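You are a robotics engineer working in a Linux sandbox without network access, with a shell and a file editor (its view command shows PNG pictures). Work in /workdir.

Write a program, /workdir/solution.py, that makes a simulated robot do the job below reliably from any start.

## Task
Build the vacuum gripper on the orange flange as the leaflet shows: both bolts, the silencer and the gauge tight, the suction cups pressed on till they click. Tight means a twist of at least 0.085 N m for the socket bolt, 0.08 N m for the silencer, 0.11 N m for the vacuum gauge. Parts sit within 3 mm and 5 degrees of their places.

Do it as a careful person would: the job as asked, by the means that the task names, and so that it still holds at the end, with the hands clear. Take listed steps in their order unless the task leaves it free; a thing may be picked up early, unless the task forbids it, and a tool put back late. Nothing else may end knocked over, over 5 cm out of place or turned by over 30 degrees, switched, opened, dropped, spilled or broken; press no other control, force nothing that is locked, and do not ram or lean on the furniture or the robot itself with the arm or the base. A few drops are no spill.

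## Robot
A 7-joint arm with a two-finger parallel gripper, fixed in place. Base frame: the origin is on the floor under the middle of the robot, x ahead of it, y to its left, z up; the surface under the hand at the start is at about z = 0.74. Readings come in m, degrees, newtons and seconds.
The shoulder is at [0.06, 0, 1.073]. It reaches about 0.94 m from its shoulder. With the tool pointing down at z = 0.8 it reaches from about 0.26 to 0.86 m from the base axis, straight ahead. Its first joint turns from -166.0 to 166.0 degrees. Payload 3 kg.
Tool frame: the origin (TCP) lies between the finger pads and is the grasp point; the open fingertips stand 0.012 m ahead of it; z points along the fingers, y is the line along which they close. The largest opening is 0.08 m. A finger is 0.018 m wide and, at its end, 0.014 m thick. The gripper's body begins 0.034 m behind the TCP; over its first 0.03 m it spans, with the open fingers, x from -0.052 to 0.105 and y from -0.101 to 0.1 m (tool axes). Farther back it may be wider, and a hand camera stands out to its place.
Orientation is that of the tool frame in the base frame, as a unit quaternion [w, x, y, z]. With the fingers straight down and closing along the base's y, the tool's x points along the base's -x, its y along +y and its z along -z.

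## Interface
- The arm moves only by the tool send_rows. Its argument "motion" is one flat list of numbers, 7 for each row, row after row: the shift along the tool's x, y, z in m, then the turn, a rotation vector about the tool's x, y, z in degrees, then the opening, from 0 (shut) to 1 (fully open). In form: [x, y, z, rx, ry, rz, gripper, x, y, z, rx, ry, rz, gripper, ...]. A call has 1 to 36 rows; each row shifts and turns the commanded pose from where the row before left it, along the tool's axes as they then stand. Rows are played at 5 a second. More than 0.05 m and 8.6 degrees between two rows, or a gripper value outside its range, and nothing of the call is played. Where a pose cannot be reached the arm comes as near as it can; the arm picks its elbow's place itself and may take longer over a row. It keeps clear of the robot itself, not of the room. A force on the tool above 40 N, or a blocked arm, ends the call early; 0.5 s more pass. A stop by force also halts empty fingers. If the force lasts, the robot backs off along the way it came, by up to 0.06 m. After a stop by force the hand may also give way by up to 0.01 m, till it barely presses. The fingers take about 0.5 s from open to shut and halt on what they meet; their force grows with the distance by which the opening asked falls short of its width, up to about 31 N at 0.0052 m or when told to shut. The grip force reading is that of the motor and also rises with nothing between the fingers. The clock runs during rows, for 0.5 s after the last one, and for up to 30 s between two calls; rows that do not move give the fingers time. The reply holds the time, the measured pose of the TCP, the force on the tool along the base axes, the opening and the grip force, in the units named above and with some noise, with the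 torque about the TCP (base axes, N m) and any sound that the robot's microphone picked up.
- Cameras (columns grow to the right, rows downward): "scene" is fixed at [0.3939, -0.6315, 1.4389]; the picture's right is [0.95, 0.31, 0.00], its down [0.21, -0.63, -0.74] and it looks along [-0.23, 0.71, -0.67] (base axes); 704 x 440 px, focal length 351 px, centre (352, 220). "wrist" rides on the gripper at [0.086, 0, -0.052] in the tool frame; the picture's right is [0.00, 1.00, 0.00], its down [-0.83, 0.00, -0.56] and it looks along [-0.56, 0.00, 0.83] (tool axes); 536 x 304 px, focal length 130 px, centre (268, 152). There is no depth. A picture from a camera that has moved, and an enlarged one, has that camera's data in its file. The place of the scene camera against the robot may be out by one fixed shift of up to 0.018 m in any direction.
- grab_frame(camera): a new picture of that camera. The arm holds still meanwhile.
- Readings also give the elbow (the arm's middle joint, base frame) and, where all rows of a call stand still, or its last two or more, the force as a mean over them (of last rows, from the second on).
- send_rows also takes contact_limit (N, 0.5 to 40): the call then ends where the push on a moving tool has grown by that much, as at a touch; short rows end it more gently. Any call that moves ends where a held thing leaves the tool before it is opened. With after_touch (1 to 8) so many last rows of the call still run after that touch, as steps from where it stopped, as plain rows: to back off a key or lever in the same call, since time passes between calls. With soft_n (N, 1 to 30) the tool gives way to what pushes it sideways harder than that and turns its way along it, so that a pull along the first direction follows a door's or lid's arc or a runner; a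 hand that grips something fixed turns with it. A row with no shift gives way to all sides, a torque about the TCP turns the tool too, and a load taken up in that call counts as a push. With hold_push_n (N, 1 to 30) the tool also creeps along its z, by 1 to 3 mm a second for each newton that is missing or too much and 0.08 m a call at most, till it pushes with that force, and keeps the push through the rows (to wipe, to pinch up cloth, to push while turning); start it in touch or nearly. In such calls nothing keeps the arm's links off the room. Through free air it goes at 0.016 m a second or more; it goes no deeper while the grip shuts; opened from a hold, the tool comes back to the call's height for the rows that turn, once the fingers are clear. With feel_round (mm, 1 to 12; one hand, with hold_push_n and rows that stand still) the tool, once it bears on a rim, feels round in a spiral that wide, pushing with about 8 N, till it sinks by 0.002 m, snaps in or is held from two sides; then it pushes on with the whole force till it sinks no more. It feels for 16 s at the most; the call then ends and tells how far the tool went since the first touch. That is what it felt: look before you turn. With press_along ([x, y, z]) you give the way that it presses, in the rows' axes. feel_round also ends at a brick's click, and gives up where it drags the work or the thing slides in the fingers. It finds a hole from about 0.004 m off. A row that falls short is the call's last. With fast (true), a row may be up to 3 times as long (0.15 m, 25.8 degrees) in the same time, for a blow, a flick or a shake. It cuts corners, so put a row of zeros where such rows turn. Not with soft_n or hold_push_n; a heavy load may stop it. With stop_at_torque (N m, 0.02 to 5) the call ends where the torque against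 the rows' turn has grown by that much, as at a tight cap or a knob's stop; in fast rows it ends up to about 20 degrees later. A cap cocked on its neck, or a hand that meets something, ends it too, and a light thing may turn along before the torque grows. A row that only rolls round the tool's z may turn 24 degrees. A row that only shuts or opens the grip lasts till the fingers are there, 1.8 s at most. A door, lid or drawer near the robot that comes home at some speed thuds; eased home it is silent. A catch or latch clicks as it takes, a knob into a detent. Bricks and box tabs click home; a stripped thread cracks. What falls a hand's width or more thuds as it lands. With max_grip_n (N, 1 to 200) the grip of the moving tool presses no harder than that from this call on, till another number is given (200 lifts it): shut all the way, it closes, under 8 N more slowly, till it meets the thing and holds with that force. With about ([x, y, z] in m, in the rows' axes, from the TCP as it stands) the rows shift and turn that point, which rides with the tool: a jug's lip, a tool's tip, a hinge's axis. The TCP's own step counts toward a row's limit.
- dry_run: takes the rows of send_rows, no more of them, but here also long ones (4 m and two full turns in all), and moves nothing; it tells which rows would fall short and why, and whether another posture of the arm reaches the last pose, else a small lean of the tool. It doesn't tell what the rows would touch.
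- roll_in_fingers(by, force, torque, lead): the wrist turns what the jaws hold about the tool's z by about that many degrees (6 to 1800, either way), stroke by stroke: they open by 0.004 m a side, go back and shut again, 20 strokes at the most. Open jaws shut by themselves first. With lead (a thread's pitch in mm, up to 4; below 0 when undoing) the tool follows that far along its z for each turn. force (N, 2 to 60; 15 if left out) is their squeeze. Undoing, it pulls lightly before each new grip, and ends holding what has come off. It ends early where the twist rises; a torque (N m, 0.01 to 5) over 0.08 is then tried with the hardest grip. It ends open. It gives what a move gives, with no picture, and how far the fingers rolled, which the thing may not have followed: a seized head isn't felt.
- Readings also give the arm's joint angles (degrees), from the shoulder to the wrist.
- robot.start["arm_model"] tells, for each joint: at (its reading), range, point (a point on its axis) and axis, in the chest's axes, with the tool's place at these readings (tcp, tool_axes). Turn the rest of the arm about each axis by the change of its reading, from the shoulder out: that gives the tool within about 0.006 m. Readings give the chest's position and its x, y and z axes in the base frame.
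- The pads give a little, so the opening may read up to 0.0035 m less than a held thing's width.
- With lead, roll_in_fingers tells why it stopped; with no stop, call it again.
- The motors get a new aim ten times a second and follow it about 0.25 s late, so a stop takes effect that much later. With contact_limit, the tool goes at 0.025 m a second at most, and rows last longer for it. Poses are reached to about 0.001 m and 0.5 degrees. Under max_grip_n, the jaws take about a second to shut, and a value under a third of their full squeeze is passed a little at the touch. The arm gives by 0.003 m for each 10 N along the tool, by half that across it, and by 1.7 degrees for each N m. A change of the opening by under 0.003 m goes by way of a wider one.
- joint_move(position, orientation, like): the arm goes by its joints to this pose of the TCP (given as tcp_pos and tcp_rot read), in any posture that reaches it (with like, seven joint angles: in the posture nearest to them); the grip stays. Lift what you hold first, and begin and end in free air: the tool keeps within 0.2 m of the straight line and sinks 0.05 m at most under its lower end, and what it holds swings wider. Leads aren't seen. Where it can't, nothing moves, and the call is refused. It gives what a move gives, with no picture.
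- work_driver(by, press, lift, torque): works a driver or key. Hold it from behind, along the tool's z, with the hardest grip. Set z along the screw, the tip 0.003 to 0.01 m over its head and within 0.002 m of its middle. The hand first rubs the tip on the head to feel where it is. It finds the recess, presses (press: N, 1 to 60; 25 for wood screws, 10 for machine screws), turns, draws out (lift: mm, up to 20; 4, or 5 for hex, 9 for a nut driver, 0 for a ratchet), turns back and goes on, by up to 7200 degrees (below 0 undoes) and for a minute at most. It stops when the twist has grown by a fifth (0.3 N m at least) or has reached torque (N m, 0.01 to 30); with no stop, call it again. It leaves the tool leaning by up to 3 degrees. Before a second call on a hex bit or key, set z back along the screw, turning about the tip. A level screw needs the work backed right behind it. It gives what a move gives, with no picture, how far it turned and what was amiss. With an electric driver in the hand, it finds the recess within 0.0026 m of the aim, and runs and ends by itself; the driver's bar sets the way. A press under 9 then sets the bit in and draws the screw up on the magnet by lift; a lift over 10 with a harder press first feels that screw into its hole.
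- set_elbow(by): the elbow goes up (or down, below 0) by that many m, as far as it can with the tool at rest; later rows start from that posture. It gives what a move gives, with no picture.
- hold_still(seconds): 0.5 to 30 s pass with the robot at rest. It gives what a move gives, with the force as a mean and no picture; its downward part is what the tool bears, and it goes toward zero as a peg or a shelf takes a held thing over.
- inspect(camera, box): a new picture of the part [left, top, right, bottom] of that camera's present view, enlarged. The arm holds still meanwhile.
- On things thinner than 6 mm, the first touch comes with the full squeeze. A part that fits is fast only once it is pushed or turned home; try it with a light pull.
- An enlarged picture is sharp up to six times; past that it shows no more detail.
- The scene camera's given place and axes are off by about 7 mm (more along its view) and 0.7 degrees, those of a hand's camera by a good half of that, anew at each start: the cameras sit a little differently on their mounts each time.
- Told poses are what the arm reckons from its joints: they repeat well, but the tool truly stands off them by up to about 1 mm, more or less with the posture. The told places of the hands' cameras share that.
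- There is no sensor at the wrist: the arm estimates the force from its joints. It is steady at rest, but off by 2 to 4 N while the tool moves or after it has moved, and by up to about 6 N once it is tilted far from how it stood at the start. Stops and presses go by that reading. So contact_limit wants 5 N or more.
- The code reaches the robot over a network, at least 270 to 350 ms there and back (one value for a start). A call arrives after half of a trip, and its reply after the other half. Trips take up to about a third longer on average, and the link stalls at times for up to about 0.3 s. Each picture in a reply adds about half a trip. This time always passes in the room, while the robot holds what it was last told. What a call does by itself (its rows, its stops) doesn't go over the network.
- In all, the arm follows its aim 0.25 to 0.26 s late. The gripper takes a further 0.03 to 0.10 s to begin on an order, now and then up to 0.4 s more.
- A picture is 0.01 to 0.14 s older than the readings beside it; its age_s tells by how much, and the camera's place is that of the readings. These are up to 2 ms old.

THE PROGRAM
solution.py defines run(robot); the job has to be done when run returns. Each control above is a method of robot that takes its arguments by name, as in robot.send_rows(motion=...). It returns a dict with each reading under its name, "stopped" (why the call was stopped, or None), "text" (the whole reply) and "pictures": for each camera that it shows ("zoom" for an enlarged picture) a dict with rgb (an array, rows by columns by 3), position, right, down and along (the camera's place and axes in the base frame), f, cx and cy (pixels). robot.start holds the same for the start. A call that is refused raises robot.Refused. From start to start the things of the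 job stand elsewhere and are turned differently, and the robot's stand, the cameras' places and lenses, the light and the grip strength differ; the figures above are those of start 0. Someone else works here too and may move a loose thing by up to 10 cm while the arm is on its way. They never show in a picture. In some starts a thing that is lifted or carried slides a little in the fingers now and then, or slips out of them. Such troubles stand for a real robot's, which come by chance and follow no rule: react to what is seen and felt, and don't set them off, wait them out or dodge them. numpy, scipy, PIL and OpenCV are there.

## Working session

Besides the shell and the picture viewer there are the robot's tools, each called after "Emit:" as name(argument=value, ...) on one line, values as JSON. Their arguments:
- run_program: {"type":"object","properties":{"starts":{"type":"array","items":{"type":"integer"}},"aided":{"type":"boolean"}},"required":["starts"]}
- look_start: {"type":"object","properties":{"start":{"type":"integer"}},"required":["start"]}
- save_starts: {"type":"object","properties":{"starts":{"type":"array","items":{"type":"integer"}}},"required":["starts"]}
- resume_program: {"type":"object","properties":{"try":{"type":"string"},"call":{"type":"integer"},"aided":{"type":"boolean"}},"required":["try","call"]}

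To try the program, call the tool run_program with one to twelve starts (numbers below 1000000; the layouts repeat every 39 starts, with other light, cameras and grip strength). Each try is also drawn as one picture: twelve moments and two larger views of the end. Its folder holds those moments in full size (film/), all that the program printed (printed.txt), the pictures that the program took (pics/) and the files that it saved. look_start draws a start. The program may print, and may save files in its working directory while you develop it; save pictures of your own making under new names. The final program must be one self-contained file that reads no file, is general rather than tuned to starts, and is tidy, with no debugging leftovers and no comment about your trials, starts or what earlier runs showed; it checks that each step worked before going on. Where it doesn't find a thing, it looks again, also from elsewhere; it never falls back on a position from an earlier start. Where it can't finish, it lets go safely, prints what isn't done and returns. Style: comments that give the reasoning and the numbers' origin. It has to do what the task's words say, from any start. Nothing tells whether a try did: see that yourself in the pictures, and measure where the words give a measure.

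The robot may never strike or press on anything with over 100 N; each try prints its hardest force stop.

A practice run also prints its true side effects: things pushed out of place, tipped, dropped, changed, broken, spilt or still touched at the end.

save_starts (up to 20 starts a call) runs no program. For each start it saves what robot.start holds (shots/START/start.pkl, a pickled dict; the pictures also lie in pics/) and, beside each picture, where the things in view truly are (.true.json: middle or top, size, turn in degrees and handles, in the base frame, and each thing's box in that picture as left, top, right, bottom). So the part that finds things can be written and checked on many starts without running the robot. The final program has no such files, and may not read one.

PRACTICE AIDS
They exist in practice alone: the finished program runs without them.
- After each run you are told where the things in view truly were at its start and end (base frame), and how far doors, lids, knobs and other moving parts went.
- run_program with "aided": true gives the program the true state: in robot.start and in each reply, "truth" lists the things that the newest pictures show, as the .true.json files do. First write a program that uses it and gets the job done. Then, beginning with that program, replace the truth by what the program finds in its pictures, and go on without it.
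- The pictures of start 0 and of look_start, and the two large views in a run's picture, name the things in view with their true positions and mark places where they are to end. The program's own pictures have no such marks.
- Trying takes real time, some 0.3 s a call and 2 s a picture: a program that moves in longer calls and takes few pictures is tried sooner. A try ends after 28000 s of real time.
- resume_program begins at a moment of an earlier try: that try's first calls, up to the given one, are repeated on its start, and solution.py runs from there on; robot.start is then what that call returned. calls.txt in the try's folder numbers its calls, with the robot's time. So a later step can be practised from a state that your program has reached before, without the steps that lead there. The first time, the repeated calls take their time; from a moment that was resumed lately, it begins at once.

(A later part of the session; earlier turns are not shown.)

```bash
cd /workdir; cat src/00*.py src/10*.py src/20*.py src/30*.py 2>/dev/null
```

```text
"""Build the vacuum gripper on the orange flange, in the order of the leaflet.

Lengths are in mm and angles in degrees; only the calls to the robot use metres.
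A pose is a 4 x 4 matrix. A part's own frame has its origin in the middle of its
underside, with z up as it stands in the finished gripper.
"""
import itertools

import cv2
import numpy as np
from scipy import ndimage
from scipy.spatial import cKDTree
from scipy.spatial.transform import Rotation

BENCH = 740.0  # height of the bench, from the robot's description
UP = np.array([0.0, 0.0, 1.0])


class Trouble(Exception):
    """A step did not work; the text says what was seen or felt."""


# ---------------------------------------------------------------- poses

def shift(x=0.0, y=0.0, z=0.0):
    pose = np.eye(4)
    pose[:3, 3] = x, y, z
    return pose


def turn(x=0.0, y=0.0, z=0.0):
    """The pose of a rotation vector."""
    pose = np.eye(4)
    pose[:3, :3] = cv2.Rodrigues(np.radians([x, y, z]))[0]
    return pose


def nudge(six):
    """The pose of a shift (three numbers) and a rotation vector (three more)."""
    return shift(*six[:3]) @ turn(*six[3:])


def invert(pose):
    back = np.eye(4)
    back[:3, :3] = pose[:3, :3].T
    back[:3, 3] = -pose[:3, 3] @ pose[:3, :3]
    return back


def place(pose, points):
    return np.asarray(points, float) @ pose[:3, :3].T + pose[:3, 3]


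def rotation_of(pose):
    return Rotation.from_matrix(pose[:3, :3]).as_rotvec(degrees=True)


def gap(a, b):
    """Distance and angle between two poses."""
    step = invert(a) @ b
    return np.linalg.norm(step[:3, 3]), np.linalg.norm(rotation_of(step))


def azimuth(vector):
    return np.degrees(np.arctan2(vector[1], vector[0]))


def wrap(angle, low=-180.0):
    return (angle - low) % 360.0 + low


def tilt_of(pose):
    return np.degrees(np.arccos(np.clip(pose[2, 2], -1, 1)))


def hand_pose(at, yaw, lean=0.0):
    """Fingers down at `at`, the camera side facing `yaw` and raised by `lean`."""
    return shift(*at) @ turn(z=yaw) @ turn(x=180) @ turn(y=lean)


def yaw_of(tool):
    """Where the camera side faces; read off the closing line, which stays level."""
    return azimuth(tool[:3, 1]) + 90.0


def raised(pose, by):
    return shift(z=by) @ pose


def grid(*axes):
    return np.stack(np.meshgrid(*axes, indexing="ij"), -1)


def span(low, high, step):
    return np.linspace(low, high, max(2, int(np.ceil(abs(high - low) / step)) + 1))


# ---------------------------------------------------------------- the arm

class Arm:
    """Moves in base coordinates, on top of the robot's relative rows."""

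    # The wrist turns from -209 to 119 degrees; paths cut the circle in the gap between.
    WRIST_CUT = -225.0

    def __init__(self, robot):
        self.robot = robot
        start = robot.start
        model = start["arm_model"]
        chest = 1000 * np.array(start["chest position"])
        self.rest = np.array(model["at"])
        self.limits = np.array(model["range"])
        self.axes = np.array(model["axis"])
        self.pivots = 1000 * np.array(model["point"]) + chest
        self.rest_tool = shift(*(1000 * np.array(model["tcp"]) + chest))
        self.rest_tool[:3, :3] = np.array(model["tool_axes"]).T
        self.shoulder = self.pivots[0]
        self.sounds = []
        self.note(start)
        self.aim = self.pose.copy()
        self.opening = 80.0

    def note(self, reply):
        self.reply = reply
        w, x, y, z = reply["tcp_rot"]
        self.pose = shift(*(1000 * np.array(reply["tcp_pos"])))
        self.pose[:3, :3] = Rotation.from_quat([x, y, z, w]).as_matrix()
        self.width = 1000 * reply["width"]
        self.force = np.array(reply.get("mean force", reply["wrist_force"]))
        self.sounds += [str(reply["heard"])] if "heard" in reply else []
        return reply

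    def call(self, name, **given):
        return self.note(getattr(self.robot, name)(**given))

    # -- kinematics, for planning only

    def forward(self, angles):
        chain, pivots, axes = np.eye(4), [], []
        for axis, pivot, by in zip(self.axes, self.pivots, angles - self.rest):
            pivots.append(place(chain, pivot))
            axes.append(chain[:3, :3] @ axis)
            joint = turn(*(axis * by))
            joint[:3, 3] = pivot - joint[:3, :3] @ pivot
            chain = chain @ joint
        return chain @ self.rest_tool, np.array(pivots), np.array(axes)

    def wrist_turn(self, tool):
        """About what the last joint reads at this pose."""
        return wrap(azimuth(tool[:3, 3] - self.shoulder) + 180 - yaw_of(tool), self.WRIST_CUT)

    def posture(self, tool):
        """Joint angles and pivots for a pose with the elbow up, or None if it is out of easy reach."""
        angles = np.array([azimuth(tool[:3, 3] - self.shoulder), 25, 0, 100, 0, 60, self.wrist_turn(tool)])
        # The third joint swings the elbow aside, which it does only as far as it must.
        damping = np.diag([25.0, 25, 4000, 25, 200, 25, 25])
        for _ in range(30):
            now, pivots, axes = self.forward(angles)
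            miss = np.r_[tool[:3, 3] - now[:3, 3], 300 * np.radians(rotation_of(tool @ invert(now)))]
            if np.linalg.norm(miss) < 0.5:
                break
            effect = np.c_[np.cross(axes, now[:3, 3] - pivots), 300 * axes]
            step = np.linalg.solve(effect @ effect.T + damping, effect @ miss)
            angles += np.degrees(step) * min(1.0, 0.5 / np.abs(step).max())
        else:
            return None
        inside = (angles > self.limits[:, 0] + 5).all() and (angles < self.limits[:, 1] - 5).all()
        # The arm is straight when its elbow reads 27 degrees; a forearm rolled far may flip the wrist.
        return (angles, pivots) if inside and angles[3] > 38 and abs(angles[4]) < 55 else None

    # -- moving

    def between(self, start, goal, steps):
        """Poses along a straight line; the hand turns the way round that its wrist allows."""
        yaws = yaw_of(start), yaw_of(goal)
        swing = wrap(azimuth(goal[:3, 3] - self.shoulder) - azimuth(start[:3, 3] - self.shoulder))
        spin = swing - self.wrist_turn(goal) + self.wrist_turn(start)
        first, last = (turn(z=-yaw) @ shift(*-pose[:3, 3]) @ pose for yaw, pose in zip(yaws, (start, goal)))
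        tip = rotation_of(invert(first) @ last)
        count = steps(np.linalg.norm(goal[:3, 3] - start[:3, 3]), abs(spin) + np.linalg.norm(tip))
        return [shift(*(start[:3, 3] + part * (goal[:3, 3] - start[:3, 3]))) @ turn(z=yaws[0] + part * spin)
                @ first @ turn(*(part * tip)) for part in np.arange(1, count + 1) / count]

    def play(self, poses, **options):
        """Send poses as rows. Returns why the robot stopped, or None."""
        for begin in range(0, len(poses), 36):
            motion = []
            for pose in poses[begin:begin + 36]:
                step = invert(self.aim) @ pose
                motion += [*(step[:3, 3] / 1000), *rotation_of(step), self.opening / 80]
                self.aim = pose
            reply = self.call("send_rows", motion=[float(value) for value in motion], **options)
            if reply["stopped"] or "out of reach" in reply["text"]:
                self.aim = self.pose.copy()
                return reply["stopped"] or "it is out of reach"
        return None

    def leave_to(self, name, **given):
        """Call a control that moves the hand by itself, and take over where it ends."""
        reply = self.call(name, **given)
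        self.aim = self.pose.copy()
        return reply

    def line(self, goal, speed, start=None):
        """Rows to the goal at `speed` mm a second; the robot plays five a second, of 8.6 degrees at most."""
        return self.between(self.aim if start is None else start, goal,
                            lambda far, angle: max(1, int(np.ceil(max(5 * far / speed, angle / 8.0)))))

    def go(self, *goals, speed=150.0):
        """Move through free air."""
        poses = []
        for goal in goals:
            poses += self.line(goal, speed, poses[-1] if poses else None)
        stopped = self.play(poses)
        if not stopped and not self.arrived():
            self.call("hold_still", seconds=0.5)
            if not self.arrived() and np.linalg.norm(self.force) < 9:
                # Nothing is in the way, so the robot's aim has drifted from the one kept here.
                self.aim = self.pose.copy()
                stopped = self.play(self.line(goals[-1], 30))
        if stopped or not self.arrived(6.0):
            self.aim = self.pose.copy()
            raise Trouble(f"the arm did not get where it was sent ({stopped or 'it fell short'})")

    def lag(self):
        """How far the hand stands sideways from its aim."""
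        return (self.aim - self.pose)[:3, 3] * [1, 1, 0]

    def home_in(self, goal, back, point=(0, 0, 0), within=0.35):
        """Come in, against the direction `back`, so that `point` of the tool really stands where the goal has it.

        Friction leaves the joints up to 2 mm off their aim, and tiny moves stick. The miss stays
        the same during a descent, so it is read off and the descent is repeated with it allowed for.
        """
        bias = self.lag()
        for attempt in range(5):
            self.go(shift(*bias) @ goal, speed=20)
            miss = place(self.pose, point) - place(goal, point)
            if (np.hypot(*miss[:2]) < within + 0.08 * attempt and abs(miss[2]) < 1.0) or attempt == 4:
                return
            bias -= miss
            self.go(shift(*(bias + 7 * back)) @ goal, speed=35)

    def lower(self, goal, force, speed=12.0):
        """Go straight down to the goal's height, or until something pushes back with `force`."""
        self.play(self.line(raised(self.aim, goal[2, 3] - self.aim[2, 3]), speed), contact_limit=force)

    def arrived(self, within=2.5):
        far, angle = gap(self.pose, self.aim)
        return far < within and angle < within / 2.7

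    def jaws(self, opening, force=None):
        """Set the fingers; an opening of 0 grips with `force` newtons."""
        self.opening = float(np.clip(opening, 0, 80))
        self.play([self.aim] * 2, **({"max_grip_n": force} if force else {}))


# ---------------------------------------------------------------- pictures

class View:
    """One picture with its camera. The camera's axes are right, down and along."""

    def __init__(self, picture, correction=np.eye(4)):
        self.rgb = picture["rgb"]
        self.focal = picture["f"]
        self.centre = np.array([picture["cx"], picture["cy"]]) - 0.5  # pixel 0 spans 0 to 1
        self.told = shift(*(1000 * picture["position"]))
        axes = np.stack([picture["right"], picture["down"], picture["along"]], 1)
        self.told[:3, :3] = Rotation.from_matrix(axes).as_matrix()
        self.pose = self.told @ correction
        self.smooth = cv2.GaussianBlur(self.rgb.astype(np.float32), (0, 0), 0.7)

    def project(self, points, camera=None):
        camera = self.pose if camera is None else camera
        local = (points - camera[:3, 3]) @ camera[:3, :3]
        return self.centre + self.focal * local[..., :2] / np.maximum(local[..., 2:], 1e-3)

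    def shows(self, pixels, border=2):
        height, width = self.rgb.shape[:2]
        return ((pixels >= border) & (pixels <= [width - 1 - border, height - 1 - border])).all(-1)

    def sample(self, image, pixels):
        """Values of an image of this view's size at a two-dimensional array of pixels."""
        return cv2.remap(image, pixels.astype(np.float32), None, cv2.INTER_LINEAR, borderMode=cv2.BORDER_REPLICATE)


class HandCamera:
    """The wrist camera. `correction` takes its told place to the true one."""

    FOCAL, CENTRE, SIZE = 130.1, np.array([268.0, 152.0]), np.array([536.0, 304.0])
    # Its told place on the hand: 86 mm out, 52 mm back, looking inward by 34.2 degrees.
    MOUNT = shift(86.4, 0, -52) @ turn(y=-34.17) @ turn(z=90)

    def __init__(self, arm):
        self.arm = arm
        self.correction = np.eye(4)

    def pixels(self, points, tool):
        local = place(invert(tool @ self.MOUNT @ self.correction), points)
        return self.CENTRE + self.FOCAL * local[..., :2] / np.maximum(local[..., 2:], 1e-3)

    def whole(self):
        return View(self.arm.robot.grab_frame(camera="wrist")["pictures"]["wrist"], self.correction)

    def part(self, low, high):
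        """An enlarged part of the picture; past six times there is no more detail."""
        size = self.SIZE * np.clip(((high - low) / self.SIZE).max(), 1 / 6, 1)
        low = np.clip((low + high - size) / 2, 0, self.SIZE - size)
        box = [int(round(value)) for value in (*low, *(low + size))]
        return View(self.arm.robot.inspect(camera="wrist", box=box)["pictures"]["zoom"], self.correction)

    def mosaic(self):
        """The picture down to the fingers, put together from four parts enlarged 8/3 times."""
        tiles = [[self.arm.robot.inspect(camera="wrist", box=[left, top, left + 201, top + 114])["pictures"]["zoom"]
                  for left in (67, 268)] for top in (0, 114)]
        rgb = np.vstack([np.hstack([tile["rgb"] for tile in row]) for row in tiles])
        return View({**tiles[0][0], "rgb": rgb}, self.correction)

    def close_up(self, points):
        pixels = np.clip(self.pixels(points, self.arm.pose), 0, self.SIZE)
        return self.part(pixels.min(0), pixels.max(0))

    def tool_at(self, view):
        """Where the hand stood for a picture."""
        return view.told @ invert(self.MOUNT)
```

```bash
cd /workdir; cat src/40*.py src/50*.py
```

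```text
# ---------------------------------------------------------------- shapes of the things

class Shape:
    """A thing as turned bodies and slabs, with the edges that show in pictures.

    turned: (x, y, [(radius, z), ...]) with z rising; their outlines are edges too.
    slabs:  (low corner, high corner); with a `rounding`, their outlines are edges too.
    rings:  (x, y, z, radius) circles, and lines: (from, to), that show as edges.
    """

    def __init__(self, turned=(), slabs=(), rings=(), lines=(), outlined=True, rounding=0.0):
        self.cones = [(x, y, *a, *b) for x, y, profile in turned for a, b in zip(profile, profile[1:]) if b[1] > a[1]]
        self.slabs = [np.array(slab, float) for slab in slabs]
        self.rings, self.lines, self.outlined, self.rounding = list(rings), list(lines), outlined, rounding
        self.length = max([cone[5] for cone in self.cones] + [high[2] for _, high in self.slabs])

    def edges(self, eye):
        """Points on the edges, and the edges' directions there, as seen from `eye`."""
        points, along = [], []
        for x, y, z, radius in self.rings:
            angle = np.linspace(0, 2 * np.pi, int(np.clip(5 * radius, 20, 72)), endpoint=False)
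            cos, sin = np.cos(angle), np.sin(angle)
            points.append(np.c_[x + radius * cos, y + radius * sin, z + 0 * cos])
            along.append(np.c_[-sin, cos, 0 * cos])
        lines = list(self.lines)
        for x, y, r0, z0, r1, z1 in self.cones if self.outlined else ():
            # A line of sight grazes a cone where the cone's radius at eye level is its tangent's foot.
            grazing = (r0 + (r1 - r0) * (eye[2] - z0) / (z1 - z0)) / max(np.hypot(eye[0] - x, eye[1] - y), 1e-6)
            if z1 - z0 > 2.5 and abs(grazing) < 1:
                for angle in np.arctan2(eye[1] - y, eye[0] - x) + np.arccos(grazing) * np.array([1, -1]):
                    cos, sin = np.cos(angle), np.sin(angle)
                    lines.append(((x + r0 * cos, y + r0 * sin, z0), (x + r1 * cos, y + r1 * sin, z1)))
        for slab in self.slabs if self.rounding else ():
            # Each rounded edge is a rod along an edge of the slab's core.
            corners = dots(*(slab + [[self.rounding], [-self.rounding]]).T)
            for start, end in itertools.combinations(corners, 2):
                if (start != end).sum() == 1:
                    out = np.cross(end - start, eye - start)
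                    out *= self.rounding / np.linalg.norm(out)
                    lines += [(start + out, end + out), (start - out, end - out)]
        for start, end in np.array(lines, float):
            length = np.linalg.norm(end - start)
            count = int(np.clip(length / 1.5, 2, 30))
            points.append(start + np.outer((np.arange(count) + 0.5) / count, end - start))
            along.append(np.tile((end - start) / length, (count, 1)))
        return np.concatenate(points), np.concatenate(along)

    def contains(self, points, grown=-0.15):
        inside = np.zeros(points.shape[:-1], bool)
        height = points[..., 2]
        for x, y, r0, z0, r1, z1 in self.cones:
            level = (height > z0 - grown) & (height < z1 + grown)
            near = points[level]
            radius = np.interp(near[:, 2], (z0, z1), (r0, r1)) + grown
            inside[level] |= (near[:, 0] - x) ** 2 + (near[:, 1] - y) ** 2 < radius ** 2
        for low, high in self.slabs:
            beyond = np.maximum(low - points, points - high) + self.rounding
            if self.rounding:
                inside |= np.linalg.norm(np.maximum(beyond, 0), axis=-1) < self.rounding + grown
            else:
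                inside |= (beyond < grown).all(-1)
        return inside

    def pieces(self, step):
        """For each of its convex pieces, points all over the surface."""
        for x, y, r0, z0, r1, z1 in self.cones:
            levels = [(np.interp(z, (z0, z1), (r0, r1)), z) for z in span(z0, z1, step)]
            levels += [(r, z) for edge, z in ((r0, z0), (r1, z1)) for r in span(0, edge, step)[:-1]]
            yield np.concatenate([hoop(radius, z, x, y, step) for radius, z in levels])
        for low, high in self.slabs:
            block = grid(*(span(a, b, step) for a, b in zip(low, high))).reshape(-1, 3)
            yield block[((block == low) | (block == high)).any(1)]

    def skin(self, step=4.0):
        return np.concatenate(list(self.pieces(step)))


def hoop(radius, z, x=0.0, y=0.0, step=6.0):
    angle = np.linspace(0, 2 * np.pi, max(int(2 * np.pi * radius / step), 6 if radius else 1), endpoint=False)
    return np.c_[x + radius * np.cos(angle), y + radius * np.sin(angle), z + 0 * angle]


def dots(xs, ys, zs):
    return grid(xs, ys, zs).reshape(-1, 3).astype(float)


def rod(radius, low, high, x=0.0, y=0.0):
    return x, y, [(radius, low), (radius, high)]


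def border(half_x, half_y, z, corner):
    """The four straight edges of a rectangle with rounded corners."""
    return [edge for side in (1, -1) for edge in (
        ((corner - half_x, side * half_y, z), (half_x - corner, side * half_y, z)),
        ((side * half_x, corner - half_y, z), (side * half_x, half_y - corner, z)))]


# All sizes were measured in close-up pictures. Bolts and dowels lie on a circle of 19 mm;
# the thick dowel is on the +y side, and so disc and plate go on in one way only.
BOLT_PLACES = ((19.0, 0.0), (-19.0, 0.0))
STEM_PLACES = tuple(itertools.product((70.0, -70.0), (28.0, -28.0)))
PORT_PLACE = (45.0, 0.0)
FLANGE_TOP = BENCH + 50.0

# The flange's frame lies in its top face.
FLANGE = Shape(
    turned=[rod(32, -42, -19), rod(29, -19, 0), rod(8, 0, 4), rod(4, 0, 24, y=19), rod(2.5, 0, 24, y=-19)],
    slabs=[((-55, -45, -50), (55, 45, -42))],
    rings=[(0, 0, 0, 28.9)] + [(x, y, 0, 3.1) for x, y in BOLT_PLACES]
    + [(x, y, -40.7, 4.9) for x in (45, -45) for y in (35, -35)],
    outlined=False)
FLANGE_FACE = Shape(turned=[rod(32, -42, -19), rod(29, -19, 0)], rings=[(0, 0, 0, 29), (0, 0, -19, 32), (0, 0, -42, 32)])
DOWELS = Shape(turned=[rod(4, 0, 23, y=19), rod(2.5, 0, 23, y=-19)], rings=[(0, 19, 23, 4), (0, -19, 23, 2.5)])

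DISC = Shape(
    turned=[rod(28.4, 0, 14)],
    rings=[(0, 0, 14, 28.4), (0, 0, 0, 28.4), (0, 0, 14, 8.5), (0, 19, 14, 4.4), (0, -19, 14, 2.9)]
    + [(x, y, 14, 3.45) for x, y in BOLT_PLACES])
PLATE = Shape(
    turned=[rod(10, 7, 26.5), rod(7.45, 7, 37.6, *PORT_PLACE), rod(6, 7, 22, x=-45)]
    + [(x, y, [(5, 7), (5, 39.6), (3.3, 39.6), (3.3, 46.5)]) for x, y in STEM_PLACES],
    slabs=[((-84, -41, 0), (84, 41, 7))],
    rings=[(0, 19, 7, 4.3), (0, -19, 7, 2.75), (0, 0, 26.1, 6.2), (*PORT_PLACE, 37.1, 4.6), (*PORT_PLACE, 37.6, 7.45)]
    + [(x, y, 7, 3.35) for x, y in BOLT_PLACES] + [(x, y, 46.2, 3.3) for x, y in STEM_PLACES],
    lines=border(84, 41, 7, 12))
BOLT = Shape(turned=[(0, 0, [(1.8, 0), (3, 1.8), (3, 26.2), (4.85, 26.2), (4.85, 31.9)])],
             rings=[(0, 0, 31.9, 4.85), (0, 0, 26.2, 4.85), (0, 0, 1.8, 3)])
CARTRIDGE = Shape(turned=[(0, 0, [(5, 0), (5.9, 1), (6, 34.7), (4.5, 36.2)])],
                  rings=[(0, 0, 36.2, 2.2), (0, 0, 34.7, 6), (0, 0, 1, 5.9)])
SILENCER = Shape(turned=[(0, 0, [(13.05, 0), (13.05, 25.9), (11.8, 27.1)])], rings=[(0, 0, 25.9, 13.05), (0, 0, 0.3, 13.05)])
GAUGE = Shape(turned=[(0, 0, [(4.5, 0), (4.5, 15.4), (14.8, 15.4), (14.8, 25.6), (13.5, 27.2)])],
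              rings=[(0, 0, 27.2, 12.6), (0, 0, 25.6, 14.8), (0, 0, 15.4, 14.8), (0, 0, 0.4, 4.5)])
CUP = Shape(turned=[(0, 0, [(7.2, 0), (7.5, 1.2), (7.5, 10.8), (13, 14), (13, 15.5), (8.5, 19.8), (15, 25), (15, 26)])],
            rings=[(0, 0, 26, 15), (0, 0, 25, 15), (0, 0, 14, 13), (0, 0, 0.3, 7.2)])

KEY = Shape(turned=[rod(2.8, 0, 78)], slabs=[((-9, -28, 78), (9, 28, 96))], rings=[(0, 0, 0.3, 2.7)], rounding=4.5)
KEY_SEAT = shift(50, 0, 5)  # where the key's tip stands in the drilled block
BLOCK = Shape(slabs=[((-68, -24, 0), (68, 24, 22))], lines=border(68, 24, 22, 3),
              rings=[(x, 0, 22, radius) for x, radius in ((50, 3.3), (12, 6.3), (-20, 3.2), (-50, 3.2))])
BOARD = Shape(turned=[rod(3, 6, 15, x) for x in (-69, -23, 23, 69)], slabs=[((-95, -22, 0), (95, 22, 6))],
              lines=border(95, 22, 6, 3), outlined=False)
STAND = Shape(turned=[rod(19, 0, 10)], rings=[(0, 0, 10, 19), (0, 0, 10, 4.4)])
LEAFLET = Shape(slabs=[((-215, 0, 0), (215, 3, 318))])  # its frame leans back with it


def finger_slabs(opening):
    """The fingers in the tool's frame: a 14 mm tip, and a shank that bends outward by 12 mm."""
    slabs = []
    for side in (1, -1):
        for half_x, inner, outer, z0, z1 in ((9, 0, 14, -7, 12), (10, 3, 20, -15, -7), (10.5, 8, 26, -34, -15)):
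            y0, y1 = sorted((side * (opening / 2 + inner), side * (opening / 2 + outer)))
            slabs.append(((-half_x, y0, z0), (half_x, y1, z1)))
    return slabs


# The rest of the hand, from side views: body, the box on its back, camera, the camera's stalk, wrist.
HAND_SLABS = [((-21, -101, -60), (21, 101, -34)), ((-28, -103, -135), (28, 103, -60)),
              ((-54, -19, -85), (-28, 19, -47)), ((74, -19, -88), (111, 19, -51)),
              ((28, -8, -104), (74, 8, -68)), ((-45, -45, -200), (45, 45, -112))]


def hand_shape(opening):
    return Shape(slabs=finger_slabs(opening) + HAND_SLABS[:1])


# ---------------------------------------------------------------- fitting shapes to pictures

RAY_STEPS = np.r_[np.arange(1, 10, 1.0), np.arange(10, 110, 2.0)]
HAND_STEPS = np.arange(60, 125, 4.0)  # the hand stands this far from its camera


def in_sight(points, eye, bodies):
    """Which points none of the (shape, pose) bodies hides from `eye`."""
    rays = eye - points
    lengths = np.linalg.norm(rays, axis=1, keepdims=True)
    steps = np.c_[np.minimum(RAY_STEPS, lengths), np.maximum(lengths - HAND_STEPS, 1)]
    path = points[:, None] + (rays / lengths)[:, None] * steps[..., None]
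    hidden = np.zeros(len(points), bool)
    for shape, pose in bodies:
        hidden |= shape.contains(place(invert(pose), path)).any(1)
    return ~hidden


class Outline:
    """The edges of a shape that one picture should show, and where it does show them."""

    def __init__(self, shape, pose, view, others=()):
        self.view = view
        eye = view.pose[:3, 3]
        points, along = shape.edges(place(invert(pose), eye))
        world = place(pose, points)
        keep = in_sight(world, eye, [(shape, pose), *others, *getattr(view, "screens", ())])
        keep &= view.shows(view.project(world))
        self.points, self.along = points[keep], along[keep]
        self.scale = view.focal / np.linalg.norm(pose[:3, 3] - eye)  # pixels per mm

    def drawn(self, pose):
        """Pixels of the edge points and the edges' normals there."""
        pixels = self.view.project(place(pose, self.points))
        tangent = self.view.project(place(pose, self.points + 0.1 * self.along)) - pixels
        tangent /= np.linalg.norm(tangent, axis=1, keepdims=True) + 1e-9
        return pixels, tangent[:, ::-1] * [-1, 1]

    def scores(self, poses, blur):
        """For each pose, how well edges of the right direction lie under the outline (0 to 1)."""
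        if not len(self.points):
            return np.zeros(len(poses))
        image = cv2.GaussianBlur(self.view.smooth, (0, 0), max(0.3, blur * self.scale))
        dx, dy = (cv2.Sobel(image, cv2.CV_32F, *order) * (1 + blur * self.scale) / 8 for order in ((1, 0), (0, 1)))
        field = np.dstack([(dx * dx - dy * dy).sum(2), 2 * (dx * dy).sum(2)])  # the gradient, its angle doubled
        poses = np.array(poses)
        world = self.points @ poses[:, :3, :3].transpose(0, 2, 1) + poses[:, None, :3, 3]
        pixels = self.view.project(world)
        tx, ty = np.moveaxis(self.view.project(world + 0.1 * self.along @ poses[:, :3, :3].transpose(0, 2, 1)) - pixels, -1, 0)
        seen = self.view.sample(field, pixels)
        across = (seen[..., 0] * (ty * ty - tx * tx) - seen[..., 1] * 2 * tx * ty) / (tx * tx + ty * ty + 1e-12)
        strength = np.sqrt(np.maximum(across, 0)) * self.view.shows(pixels)
        return (strength / (strength + 8)).mean(1)

    def match(self, pose, reach):
        """Look across each edge, up to `reach` mm, for the strongest step in colour."""
        pixels, self.normals = self.drawn(pose)
        if not len(pixels):
            self.found, self.weights = pixels, np.zeros(0)
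            return
        reach = max(2.0, reach * self.scale)
        offsets = np.arange(-reach - 1, reach + 1.01, 0.5)
        across = pixels[:, None] + self.normals[:, None] * offsets[:, None]
        sideways = self.normals[:, None, ::-1] * [1, -1]
        profile = sum(self.view.sample(self.view.smooth, across + side * sideways) for side in (-1, 0, 1)) / 3
        slope = np.linalg.norm(profile[:, 2:] - profile[:, :-2], axis=2)
        before, middle, after, offsets = slope[:, :-2], slope[:, 1:-1], slope[:, 2:], offsets[2:-2]
        merit = middle * (middle >= before) * (middle > after) * np.exp(-(offsets / reach) ** 2)
        best = np.arange(len(pixels)), merit.argmax(1)
        bend = np.minimum(before[best] - 2 * middle[best] + after[best], -1e-6)
        offset = offsets[best[1]] + 0.25 * (before[best] - after[best]) / bend
        self.found = pixels + self.normals * offset[:, None]
        # Steps under 4 grey levels a pixel are grain; from 25 on they count in full.
        self.weights = np.minimum(1, middle[best] / 25) * (middle[best] > 4) * (merit[best] > 0)

    def misses(self, pose, camera=None):
        return ((self.view.project(place(pose, self.points), camera) - self.found) * self.normals).sum(1)

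    def borne_out(self, pose):
        """Which edge points have a picture edge within 0.3 mm (or a pixel)."""
        return (self.weights > 0) & (np.abs(self.misses(pose)) < max(1.0, 0.3 * self.scale))


def solve_robustly(misses, weights, spread, start, slack):
    """Gauss-Newton with Cauchy weights; `spread` is how far each value is expected from zero."""
    values, free = start.copy(), np.flatnonzero(spread)
    for _ in range(4):
        now = misses(values)
        effect = np.stack([(misses(values + 0.01 * np.eye(len(values))[i]) - now) / 0.01 for i in free], 1)
        # Neighbouring edge points err alike, so each counts as if it were 2 pixels uncertain.
        weight = weights / (1 + (now / slack) ** 2) / 2.0 ** 2
        prior = np.diag(1 / spread[free] ** 2)
        values[free] -= np.linalg.solve(effect.T * weight @ effect + prior,
                                        effect.T * weight @ now + prior @ values[free])
    return values


class Fit:
    """A shape's pose fitted to pictures. `support` is the share of its edges that they bear out."""

    def __init__(self, shape, pose, views, spread, others=(), reaches=(1.5, 0.8, 0.5, 0.4), about=np.eye(4)):
        spread, values = np.array(spread, float), np.zeros(6)
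        pivot, back = pose @ about, invert(about)
        for round_, reach in enumerate(reaches):
            if round_ in (0, 2):
                self.outlines = [Outline(shape, pose, view, others) for view in views]
            for outline in self.outlines:
                outline.match(pose, reach)
            values = solve_robustly(
                lambda six: np.concatenate([outline.misses(pivot @ nudge(six) @ back) for outline in self.outlines]),
                np.concatenate([outline.weights for outline in self.outlines]), spread, values, max(0.6, 1.5 * reach))
            pose = pivot @ nudge(values) @ back
        good = np.concatenate([outline.borne_out(pose) for outline in self.outlines])
        self.pose, self.change = pose, values
        self.support = good.sum() / max(len(good), 20)


def best_of(shape, poses, views, others=(), blur=0.4):
    """The pose, of many that are alike, under which the pictures show the most of a shape."""
    middle = poses[len(poses) // 2]
    scores = sum(Outline(shape, middle, view, others).scores(poses, blur) for view in views)
    return poses[int(np.argmax(scores))]


def shifted(pose, reach, step):
    """A pose moved about on the bench."""
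    return [shift(x, y) @ pose for x in span(-reach, reach, step) for y in span(-reach, reach, step)]


def spun(pose, reach, step):
    return [pose @ turn(z=angle) for angle in span(-reach, reach, step)]


def search(shape, pose, views, reach, others=()):
    """Slide a shape over the bench, coarsely and then finely, to where it shows best."""
    step = max(0.7, reach / 20)
    pose = best_of(shape, shifted(pose, reach, step), views, others, blur=step / 2)
    return best_of(shape, shifted(pose, 1.5 * step, step / 2), views, others, blur=step / 4)


def calibrate(views, flange):
    """The hand camera's correction and the flange's pose, from pictures of the flange all round.

    Turning the wrist over a fixed thing shows where the camera sits against the hand's axis.
    Its height cannot be told from the flange's, so the flange is held at its known height.
    """
    outlines = []
    for view in views:
        guesses = [search(FLANGE, raised(flange, by), [view], 24) for by in (-7, 0, 7)]
        fit = max((Fit(FLANGE, guess, [view], (5, 5, 5, 1, 1, 3), reaches=(2.5, 1.5, 0.8, 0.5)) for guess in guesses),
                  key=lambda fit: fit.support)
        if fit.support > 0.6:
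            outlines += fit.outlines
    if len(outlines) < len(views) - 1:
        raise Trouble("the flange does not show well enough to calibrate the hand camera")

    def misses(values):
        return np.concatenate([outline.misses(flange @ nudge(values[6:]), outline.view.told @ nudge(values[:6]))
                               for outline in outlines])

    values = np.zeros(12)
    weights = np.concatenate([outline.weights for outline in outlines])
    for slack in (30, 3, 0.8):
        values = solve_robustly(misses, weights, np.array([5, 5, 5, 1, 1, 1, 20, 20, 0, 0, 0, 5.0]), values, slack)
    return nudge(values[:6]), flange @ nudge(values[6:]), np.median(np.abs(misses(values)))
```

```bash
cd /workdir; cat src/60*.py src/70*.py
```

```text
# ---------------------------------------------------------------- finding the things

SEEN, CLOTH, RED, GREEN, BLUE, YELLOW, BRASS, WOOD, WHITE, GREY, DARK, BLACK = (1 << bit for bit in range(12))
ANY_PAINT = (1 << 12) - 1


def spot_flange(view):
    """How well, and about where, a picture shows something orange with blue bench all round it."""
    ground = grid(span(-400, 1000, 4), span(-1000, 1000, 4), [BENCH + 22])[:, :, 0]
    pixels = view.project(ground)
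    _, red, blue = np.moveaxis(view.sample(tints(view), pixels), -1, 0)
    orange = view.shows(pixels) & (red > 0.5) & (red < 1.3) & (blue < -0.15)
    bench = view.shows(pixels) & (blue - red > 0.08) & (blue > -0.02)
    radius = np.linalg.norm(grid(span(-120, 120, 4), span(-120, 120, 4)), axis=-1)

    def share(mask, within):
        return cv2.filter2D(mask.astype(np.float32), -1, (within / within.sum()).astype(np.float32))

    score = np.minimum(share(orange, radius < 42), 0.15) * share(bench, (radius > 70) & (radius < 115)) ** 3
    score = ndimage.gaussian_filter(score, 3)
    return score.max(), ground[np.unravel_index(score.argmax(), score.shape)]


def tints(view):
    """Logarithms of brightness, of red against green and of blue against green."""
    red, green, blue = np.moveaxis(np.log(view.smooth + 8), -1, 0)
    return np.dstack([green, red - green, blue - green])


def sort_paints(view, cloth):
    """Mark each pixel with its paints. They are told against the bench's blue, which cancels the light.

    The bounds lie about midway between the values that the paints take in pictures.
    """
    tint = tints(view)
    bare = np.abs(tint[..., 1:] - cloth[1:]).max(-1) < 0.08
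    light, red, blue = np.moveaxis(tint - (np.median(tint[bare], 0) if bare.mean() > 0.02 else cloth), -1, 0)
    neutral = (np.abs(red - 0.15) < 0.1) & (np.abs(blue + 0.13) < 0.12)
    dull = (np.abs(red) < 0.35) & (np.abs(blue) < 0.25)
    warm = (red > 0.22) & (red < 0.6)
    view.paints = (SEEN + CLOTH * ((np.abs(red + 0.02) < 0.09) & (np.abs(blue - 0.03) < 0.1) & (light > -0.75))
                   + RED * (red > 0.9) + GREEN * ((red < -0.4) & (blue < 0.0)) + BLUE * ((red < -0.15) & (blue > 0.28))
                   + YELLOW * (warm & (blue < -1.0)) + BRASS * (warm & (blue < -0.55))
                   + WOOD * (warm & (blue < -0.28) & (blue > -0.75))
                   + WHITE * (neutral & (light > 0.15)) + GREY * (neutral & (light > -0.7))
                   + DARK * (dull & (light < -0.35)) + BLACK * (dull & (light < -0.7))).astype(np.uint16)


def paints_at(view, points):
    """The paints that a picture shows at these points; 0 where it tells nothing."""
    pixels = view.project(points)
    shown = view.shows(pixels, 0)
    column, row = np.moveaxis(np.rint(pixels * shown[..., None]).astype(int), -1, 0)
    return view.paints[row, column] * shown


def wipe(view, shape, pose, paints=ANY_PAINT):
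    """Take the pixels that a known thing explains out of the search for others."""
    cover = np.zeros(view.paints.shape, np.uint8)
    for piece in shape.pieces(6.0):
        points = place(pose, piece)
        points = points[(points - view.pose[:3, 3]) @ view.pose[:3, 2] > 5]
        if len(points):
            cv2.fillConvexPoly(cover, cv2.convexHull(np.rint(view.project(points)).astype(np.int32)), 1)
    cover = cv2.dilate(cover, np.ones((5, 5), np.uint8)) > 0
    view.paints[cover & (view.paints & paints > 0)] = 0


class Kind:
    """A kind of thing.

    patches: (paint, points) that tell it in pictures; the first is the one that is looked for.
    paints:  all that it shows.
    tilts:   the angles of its axis from upright at which it can rest on the bench.
    spin:    after how many degrees about its axis it looks the same again; 0 if it is round.
    """

    def __init__(self, name, shape, patches, paints, tilts=(0,), spin=0):
        self.name, self.shape, self.patches, self.paints = name, shape, patches, paints
        self.tilts, self.spin = tilts, spin
        self.skin = shape.skin(4.0 if shape.length < 100 else 10.0)
        self.middle = np.array([0, 0, shape.length / 2])
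        self.rests = []
        for tilt in tilts:
            rest = turn(x=-tilt) @ shift(*-self.middle)
            self.rests.append(raised(rest, -place(rest, self.skin)[:, 2].min()))

    def likeness(self, poses, views):
        """For each pose, how far the pictures show the patches in their paints (0 to 1)."""
        poses, product = np.array(poses), 1.0
        for paint, points in self.patches:
            world = points @ poses[:, :3, :3].transpose(0, 2, 1) + poses[:, None, :3, 3]
            seen = np.concatenate([paints_at(view, world) for view in views], 1)
            # A patch that is hidden in nearly all pictures counts as half missing.
            doubt = 0.2 * len(points)
            product = product * ((seen & paint > 0).sum(1) + doubt / 2) / ((seen > 0).sum(1) + doubt)
        return product ** (1 / len(self.patches))


class Thing:
    def __init__(self, kind, pose, mounted=False):
        self.kind, self.pose, self.mounted = kind, pose, mounted
        self.perched = False  # loose, but caught on the way to its seat

    @property
    def middle(self):
        return place(self.pose, self.kind.middle)

    @property
    def skin(self):
        return place(self.pose, self.kind.skin)

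    @property
    def body(self):
        return self.kind.shape, self.pose


def around(half_x, half_y):
    """Points on the bench round a rectangle."""
    return np.r_[dots(span(-half_x, half_x, 30), (-half_y, half_y), [0]), dots((-half_x, half_x), span(-half_y, half_y, 8), [0])]


def hoops(*levels):
    return np.concatenate([hoop(radius, z) for radius, z in levels])


METAL = WHITE | GREY | BLACK
flange_kind = Kind("flange", FLANGE, [], METAL | WOOD | BRASS)
leaflet_kind = Kind("leaflet", LEAFLET, [(GREY, dots(span(-208, 208, 26), [0], (5, 12, 60))),
                                         (CLOTH, np.r_[dots(span(-208, 208, 26), [-6], [-4]),
                                                       dots((-223, 223), [0], span(4, 40, 6))])], ANY_PAINT, [34], 360)
key_kind = Kind("hex key", KEY, [(YELLOW, dots((-6, 6), span(-25, 25, 7), (81, 93)))], YELLOW | BRASS | GREY | BLACK, spin=180)
block_kind = Kind("drilled block", BLOCK, [(WOOD, dots(span(-64, 64, 16), (-20, -10, 10, 20), (3, 21))),
                                           (YELLOW, place(KEY_SEAT, hoops((5, 82), (5, 92))))], WOOD | BRASS | BLACK, spin=360)
board_kind = Kind("peg board", BOARD, [(WOOD, dots(span(-91, 91, 13), (-18, -8, 8, 18), [6]))], WOOD | METAL, spin=180)
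stand_kind = Kind("gauge stand", STAND, [(WOOD, hoops((9, 10), (17, 10))), (CLOTH, hoops((30, 5)))], WOOD | BRASS | BLACK)
plate_kind = Kind("gripper plate", PLATE,
                  [(GREY, dots(span(-78, 78, 13), (-37, -14, 14, 37), [7])), (BRASS, hoop(5, 20, *PORT_PLACE, 3)),
                   (BRASS, np.concatenate([dots([x], [y], span(12, 42, 6)) for x, y in STEM_PLACES]))],
                  METAL | BRASS | WOOD | BLUE, spin=360)
disc_kind = Kind("adapter disc", DISC, [(RED, hoops((12.5, 14), (26, 14), (26, 2)))], RED | BLACK)
cup_kind = Kind("suction cup", CUP, [(GREEN, hoops((5, 2), (5, 7), (11, 15.6), (8, 22), (13.5, 25)))], GREEN | BLACK, (0, 180, 80))
gauge_kind = Kind("vacuum gauge", GAUGE, [(WHITE | DARK, hoops((5, 27), (10, 27), (13, 17), (13, 22))),
                                          (DARK, hoops((14.2, 18), (14.2, 25))), (WHITE, hoops((6, 27), (10.5, 27)))],
                  METAL | BRASS | WOOD, (0, 180, 90, 55))
silencer_kind = Kind("silencer", SILENCER, [(GREY, hoops((5, 27), (11, 26), (11.5, 14), (11.5, 2)))], METAL, (0, 180, 90))
cartridge_kind = Kind("ejector cartridge", CARTRIDGE, [(BLUE, hoops(*[(4, z) for z in span(2, 34, 5)]))], BLUE | BLACK, (0, 180, 90))
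bolt_kind = Kind("socket bolt", BOLT, [(BLACK, hoops(*[(1.2, z) for z in span(2, 24, 4)], (3.2, 27), (3.2, 31)))], BLACK, (0, 180, 86))

# Large things come first, since they explain pixels that look like the small ones.
INVENTORY = ((block_kind, 1), (board_kind, 1), (plate_kind, 1), (disc_kind, 1), (stand_kind, 1), (cup_kind, 4),
             (gauge_kind, 1), (silencer_kind, 1), (cartridge_kind, 1), (bolt_kind, 2))


def floor_at(points, things):
    """The height of what would bear a part at these places: the bench, or a flat thing on it."""
    floor = np.full(points.shape[:-1], BENCH)
    for thing in things:
        local = place(invert(thing.pose), points)[..., :2]
        for low, high in thing.kind.shape.slabs if thing.kind not in (key_kind, leaflet_kind) else ():
            over = ((local > low[:2]) & (local < high[:2])).all(-1)
            floor[over] = np.maximum(floor[over], thing.pose[2, 3] + high[2])
    return floor


def sweep(kind, rest, spot, views, reach, spin=360):
    """The likest pose of a thing that rests near `spot`, and its likeness."""
    size = np.ptp(place(rest, kind.skin)[:, :2], axis=0).max() / 2
    turning = kind.spin or 0 < tilt_of(rest) < 179
    swing = spin / 2 if turning else 0
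    while True:
        step = reach / 4
        twist = np.degrees(step / size)
        offsets = dots(span(-reach, reach, step), span(-reach, reach, step), [0])
        poses = np.array([spot @ turn(z=angle) for angle in (span(-swing, swing, twist) if swing else [0])])
        poses = np.repeat(poses[None], len(offsets), 0)
        poses[..., :3, 3] += offsets[:, None]
        poses = poses.reshape(-1, 4, 4)
        scores = kind.likeness(poses @ rest, views)
        # Of poses that score alike, the middle one is the best guess.
        best = poses[scores >= scores.max() - 0.005]
        spot = best[np.linalg.norm(best[:, :3, 3] - best[:, :3, 3].mean(0), axis=1).argmin()]
        if step < 1.2:
            return spot @ rest, scores.max()
        reach, swing = 1.4 * step, 1.4 * twist * bool(swing)


def settle(kind, pose, views, things, reaches=(2.5, 1.5, 1.0, 0.7)):
    """Fit a resting thing by its edges: it may shift and turn on the bench, but hardly rise."""
    level = invert(pose) @ shift(*place(pose, kind.middle))
    turning = kind.spin or 1 < tilt_of(pose) < 179
    near = [thing.body for thing in things if np.linalg.norm(thing.middle - pose[:3, 3]) < 200]
    return Fit(kind.shape, pose, views, (4, 4, 1.5, 0, 0, 5 * bool(turning)), near, reaches, level)


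class Search:
    """Finds things on the bench in a set of painted views, round those that are known."""

    STEP = 3.0

    def __init__(self, views, flange, known):
        self.views, self.things = views, []
        # The bench is 1.3 m wide and 0.7 m deep, with the flange near its middle.
        self.ground = place(flange, grid(span(-600, 700, self.STEP), span(-400, 450, self.STEP), [-50])[:, :, 0])
        cloth = sum(paints_at(view, self.ground) & CLOTH > 0 for view in views) > 0
        patches, _ = ndimage.label(ndimage.binary_opening(cloth, iterations=3))
        largest = np.argwhere(patches == np.bincount(patches.ravel())[1:].argmax() + 1)
        area = cv2.fillConvexPoly(np.zeros(cloth.shape, np.uint8), cv2.convexHull(largest[:, ::-1].astype(np.int32)), 1)
        self.area = ndimage.binary_erosion(area, iterations=3)
        for thing in known:
            self.add(thing)

    def add(self, thing):
        self.things.append(thing)
        for view in self.views:
            wipe(view, *thing.body, thing.kind.paints)

    def spots(self, kind, count):
        """Places where all views agree on the kind's paint."""
        paint, points = kind.patches[0]
        floor = self.ground.copy()
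        floor[..., 2] = floor_at(floor, self.things)
        votes = 0
        for rest in kind.rests:
            seen = np.array([paints_at(view, floor + UP * place(rest, points)[:, 2].mean()) for view in self.views])
            votes = np.maximum(votes, ((seen & paint > 0).sum(0) / ((seen > 0).sum(0) + 0.5)) ** 2)
        size = np.linalg.norm(points[:, :2], axis=1).mean() / self.STEP
        votes = ndimage.gaussian_filter(votes * self.area, max(0.7, 0.7 * size))
        peaks = (votes == ndimage.maximum_filter(votes, int(size) + 5)) & (votes > 0.15 * votes.max())
        return floor[peaks][np.argsort(-votes[peaks])[:count]]

    def find(self, kind, count):
        """Add up to `count` things of a kind."""
        guesses = []
        for spot in self.spots(kind, count + 3):
            reach = 40 if kind.spin else 12
            for rest in kind.rests:
                pose, likeness = sweep(kind, rest, shift(*spot), self.views, reach)
                if likeness > 0.45:
                    fit = settle(kind, pose, self.views, self.things)
                    # Where two ways of standing look alike, upright is the likelier.
                    merit = likeness * (0.3 + fit.support) * (1.0 if tilt_of(rest) < 1 else 0.9)
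                    guesses.append((merit, Thing(kind, fit.pose)))
        self.guesses = sorted(guesses, key=lambda guess: -guess[0])
        for merit, thing in self.guesses:
            if count and merit > 0.55 and kind.likeness([thing.pose], self.views)[0] > 0.45 and all(
                    np.linalg.norm(thing.middle - other.middle) > 10 for other in self.things):
                thing.merit = merit
                self.add(thing)
                count -= 1
                if kind is block_kind:
                    seat = thing.pose @ KEY_SEAT
                    poses = spun(seat, 90, 2)
                    self.add(Thing(key_kind, poses[int(np.argmax(key_kind.likeness(poses, self.views)))]))
# ---------------------------------------------------------------- knowing the bench and moving over it

class Cell:
    """The arm, its camera and what is known of the things on the bench."""

    def __init__(self, robot):
        self.arm = Arm(robot)
        self.camera = HandCamera(self.arm)
        self.things = []
        self.flange = self.cloth = self.search = None
        # The thing in the fingers, its pose in the tool's frame (now and at first), and how it was taken.
        self.held = self.grip = self.first_grip = self.grasp = None

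    def loose(self, kind):
        return [thing for thing in self.things if thing.kind is kind and not thing.mounted]

    def others(self, *but):
        return [thing for thing in self.things if thing is not self.held and thing not in but]

    def obstacles(self, *but):
        return np.concatenate([np.zeros((0, 3))] + [thing.skin for thing in self.others(*but)])

    # -- clearance

    def room(self, tool, opening, points, load=False):
        """The least gap between `points` or the bench and a hand that comes in along its own axis."""
        slabs = np.array(finger_slabs(opening) + HAND_SLABS, float)
        if load:
            skin = place(self.grip, self.held.kind.skin)
            slabs = np.r_[slabs, [[skin.min(0), skin.max(0)]]]
        lowest = (tool[2, 3] + (slabs * tool[2, :3]).min(1).sum(1)).min() - BENCH
        local = place(invert(tool), points)
        local = local[(np.abs(local[:, :2]) < 150).all(1) & (local[:, 2] < slabs[:, 1, 2].max() + 30)]
        slabs[:, 0, 2] = -1000
        outside = np.maximum(np.maximum(slabs[:, :1] - local, local - slabs[:, 1:]), 0)
        return min(np.sqrt((outside ** 2).sum(2).min(initial=900)), 3 * lowest)

    def reachable(self, tool, points):
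        """Whether the arm gets there with its wrist, some 65 mm in radius, clear of everything."""
        posture = self.arm.posture(tool)
        if posture is None:
            return False
        wrist = posture[1][5]
        return wrist[2] > BENCH + 100 and np.linalg.norm(points - wrist, axis=1).min() > 90

    def within_reach(self, tool, radius):
        """The same pose, drawn in to at most `radius` from the shoulder."""
        out = (tool[:3, 3] - self.arm.shoulder) * [1, 1, 0]
        return shift(*(out * min(0.0, radius / np.linalg.norm(out) - 1))) @ tool

    def route(self, start, goal):
        """Stops on the way up, across and down to the goal, no higher than is needed to pass over everything."""
        arm, points = self.arm, self.obstacles()

        def room(tool):
            return self.room(tool, max(arm.width, arm.opening), points, self.held is not None)

        def clear(stops, least):
            return all(room(tool) > least for a, b in zip(stops, stops[1:])
                       for tool in arm.between(a, b, lambda far, angle: 1 + int(max(far / 10, angle / 5))))

        def climb(tool, height):
            # The hand crosses upright and short of full stretch, where it is free to turn.
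            top = self.within_reach(hand_pose((*tool[:2, 3], height), yaw_of(tool)), 740)
            for rise in (30, 0, 60):
                stops = [tool, raised(tool, np.clip(height - tool[2, 3], 0, rise)), top]
                if clear(stops, min(room(tool) - 1, 5)):
                    return stops
            return None

        for height in max(start[2, 3], goal[2, 3]) + np.arange(0, 300, 15):
            up, down = climb(start, height), climb(goal, height)
            if up and down and clear([up[-1], down[-1]], 14):
                stops = up + down[::-1]
                return [stop for before, stop in zip(stops, stops[1:]) if max(gap(before, stop)) > 0.01]
        raise Trouble("there is no clear way for the hand")

    def travel(self, goal):
        self.arm.go(*self.route(self.arm.aim, goal) or [goal], speed=200)

    # -- looking

    def paint(self, view):
        sort_paints(view, self.cloth)
        tool = self.camera.tool_at(view)
        wipe(view, Shape(slabs=finger_slabs(self.arm.width)), tool)
        if self.held:
            wipe(view, self.held.kind.shape, tool @ self.grip)
        return view

    def look_at(self, *bodies):
        """A close-up of (shape, pose) bodies or of points; it knows what the hand hides in it."""
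        points = np.concatenate([place(body[1], body[0].skin(8)) if isinstance(body, tuple) else body for body in bodies])
        margin = dots((-6, 6), (-6, 6), (-6, 6))
        view = self.camera.close_up((points[:, None] + margin).reshape(-1, 3))
        view.tool = self.camera.tool_at(view)
        view.screens = [(hand_shape(self.arm.width), view.tool)]
        return view

    def all_in_place(self):
        """Whether the loose things near the hand are still there: none shows bare bench instead."""
        view = self.paint(self.camera.whole())
        for thing in self.others():
            if not thing.mounted and np.linalg.norm((thing.middle - self.arm.pose[:3, 3])[:2]) < 200:
                seen = paints_at(view, place(thing.pose, thing.kind.patches[0][1]))
                if (seen & CLOTH > 0).mean() > 0.85:
                    return False
        return True

    def find_flange(self):
        arm, camera = self.arm, self.camera
        _, spot = spot_flange(View(arm.robot.start["pictures"]["wrist"]))
        spot[2] = FLANGE_TOP
        facing = azimuth(spot - arm.shoulder) + 180
        arm.go(hand_pose(spot + 200 * UP, facing) @ shift(x=20), speed=200)
        view = camera.close_up(spot + dots((-90, 90), (-90, 90), (-40, 0)))
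        pose = search(FLANGE_FACE, shift(*spot), [view], 55)
        pose = best_of(FLANGE, spun(pose @ turn(z=facing + 90), 90, 1.5), [view], blur=0.8)
        pose = Fit(FLANGE, pose, [view], (3, 3, 5, 0, 0, 3)).pose
        pose = raised(pose, FLANGE_TOP - pose[2, 3])
        views = []
        for swing, back, up in ((90, 0, 95), (0, 0, 95), (0, 70, 110), (-90, 70, 95), (-90, 0, 95), (-180, 0, 95)):
            arm.go(hand_pose(pose[:3, 3] + up * UP, facing - swing) @ shift(x=-back), speed=200)
            views.append(camera.close_up(place(pose, dots((-55, 55), (-45, 45), (-42, 0)))))
        camera.correction, pose, _ = calibrate(views, pose)
        self.flange = Thing(flange_kind, pose, mounted=True)
        self.things = [self.flange]

    def survey(self):
        """Look over the whole bench from 280 mm up and find all that is not yet built in."""
        flange = self.flange.pose
        known = [thing for thing in self.things if thing.mounted or thing.perched]
        views = []
        for x, y in ((-170, -30), (40, -30), (250, -30), (0, 110)):
            self.travel(self.within_reach(hand_pose(place(flange, (x, y, 230)), azimuth(flange[:, 0]) - 90), 740))
            views.append(self.camera.mosaic())
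        if self.cloth is None:
            pixels = views[1].project(place(flange, grid(span(-200, 300, 10), span(-200, 150, 10), [-50])[:, :, 0]))
            self.cloth = np.median(views[1].sample(tints(views[1]), pixels)[views[1].shows(pixels)], 0)
        views = [self.paint(view) for view in views]
        self.search = Search(views, flange, known)
        if not any(thing.kind is leaflet_kind for thing in known):
            pose, _ = sweep(leaflet_kind, turn(x=-34), flange @ shift(0, 220, -50), views, 100, 60)
            self.search.add(Thing(leaflet_kind, pose, mounted=True))
        for kind, count in INVENTORY:
            count -= sum(thing.kind is kind for thing in known + [self.held] if thing)
            if count:
                self.search.find(kind, count)
        self.things = self.search.things + [self.held] * bool(self.held)
```

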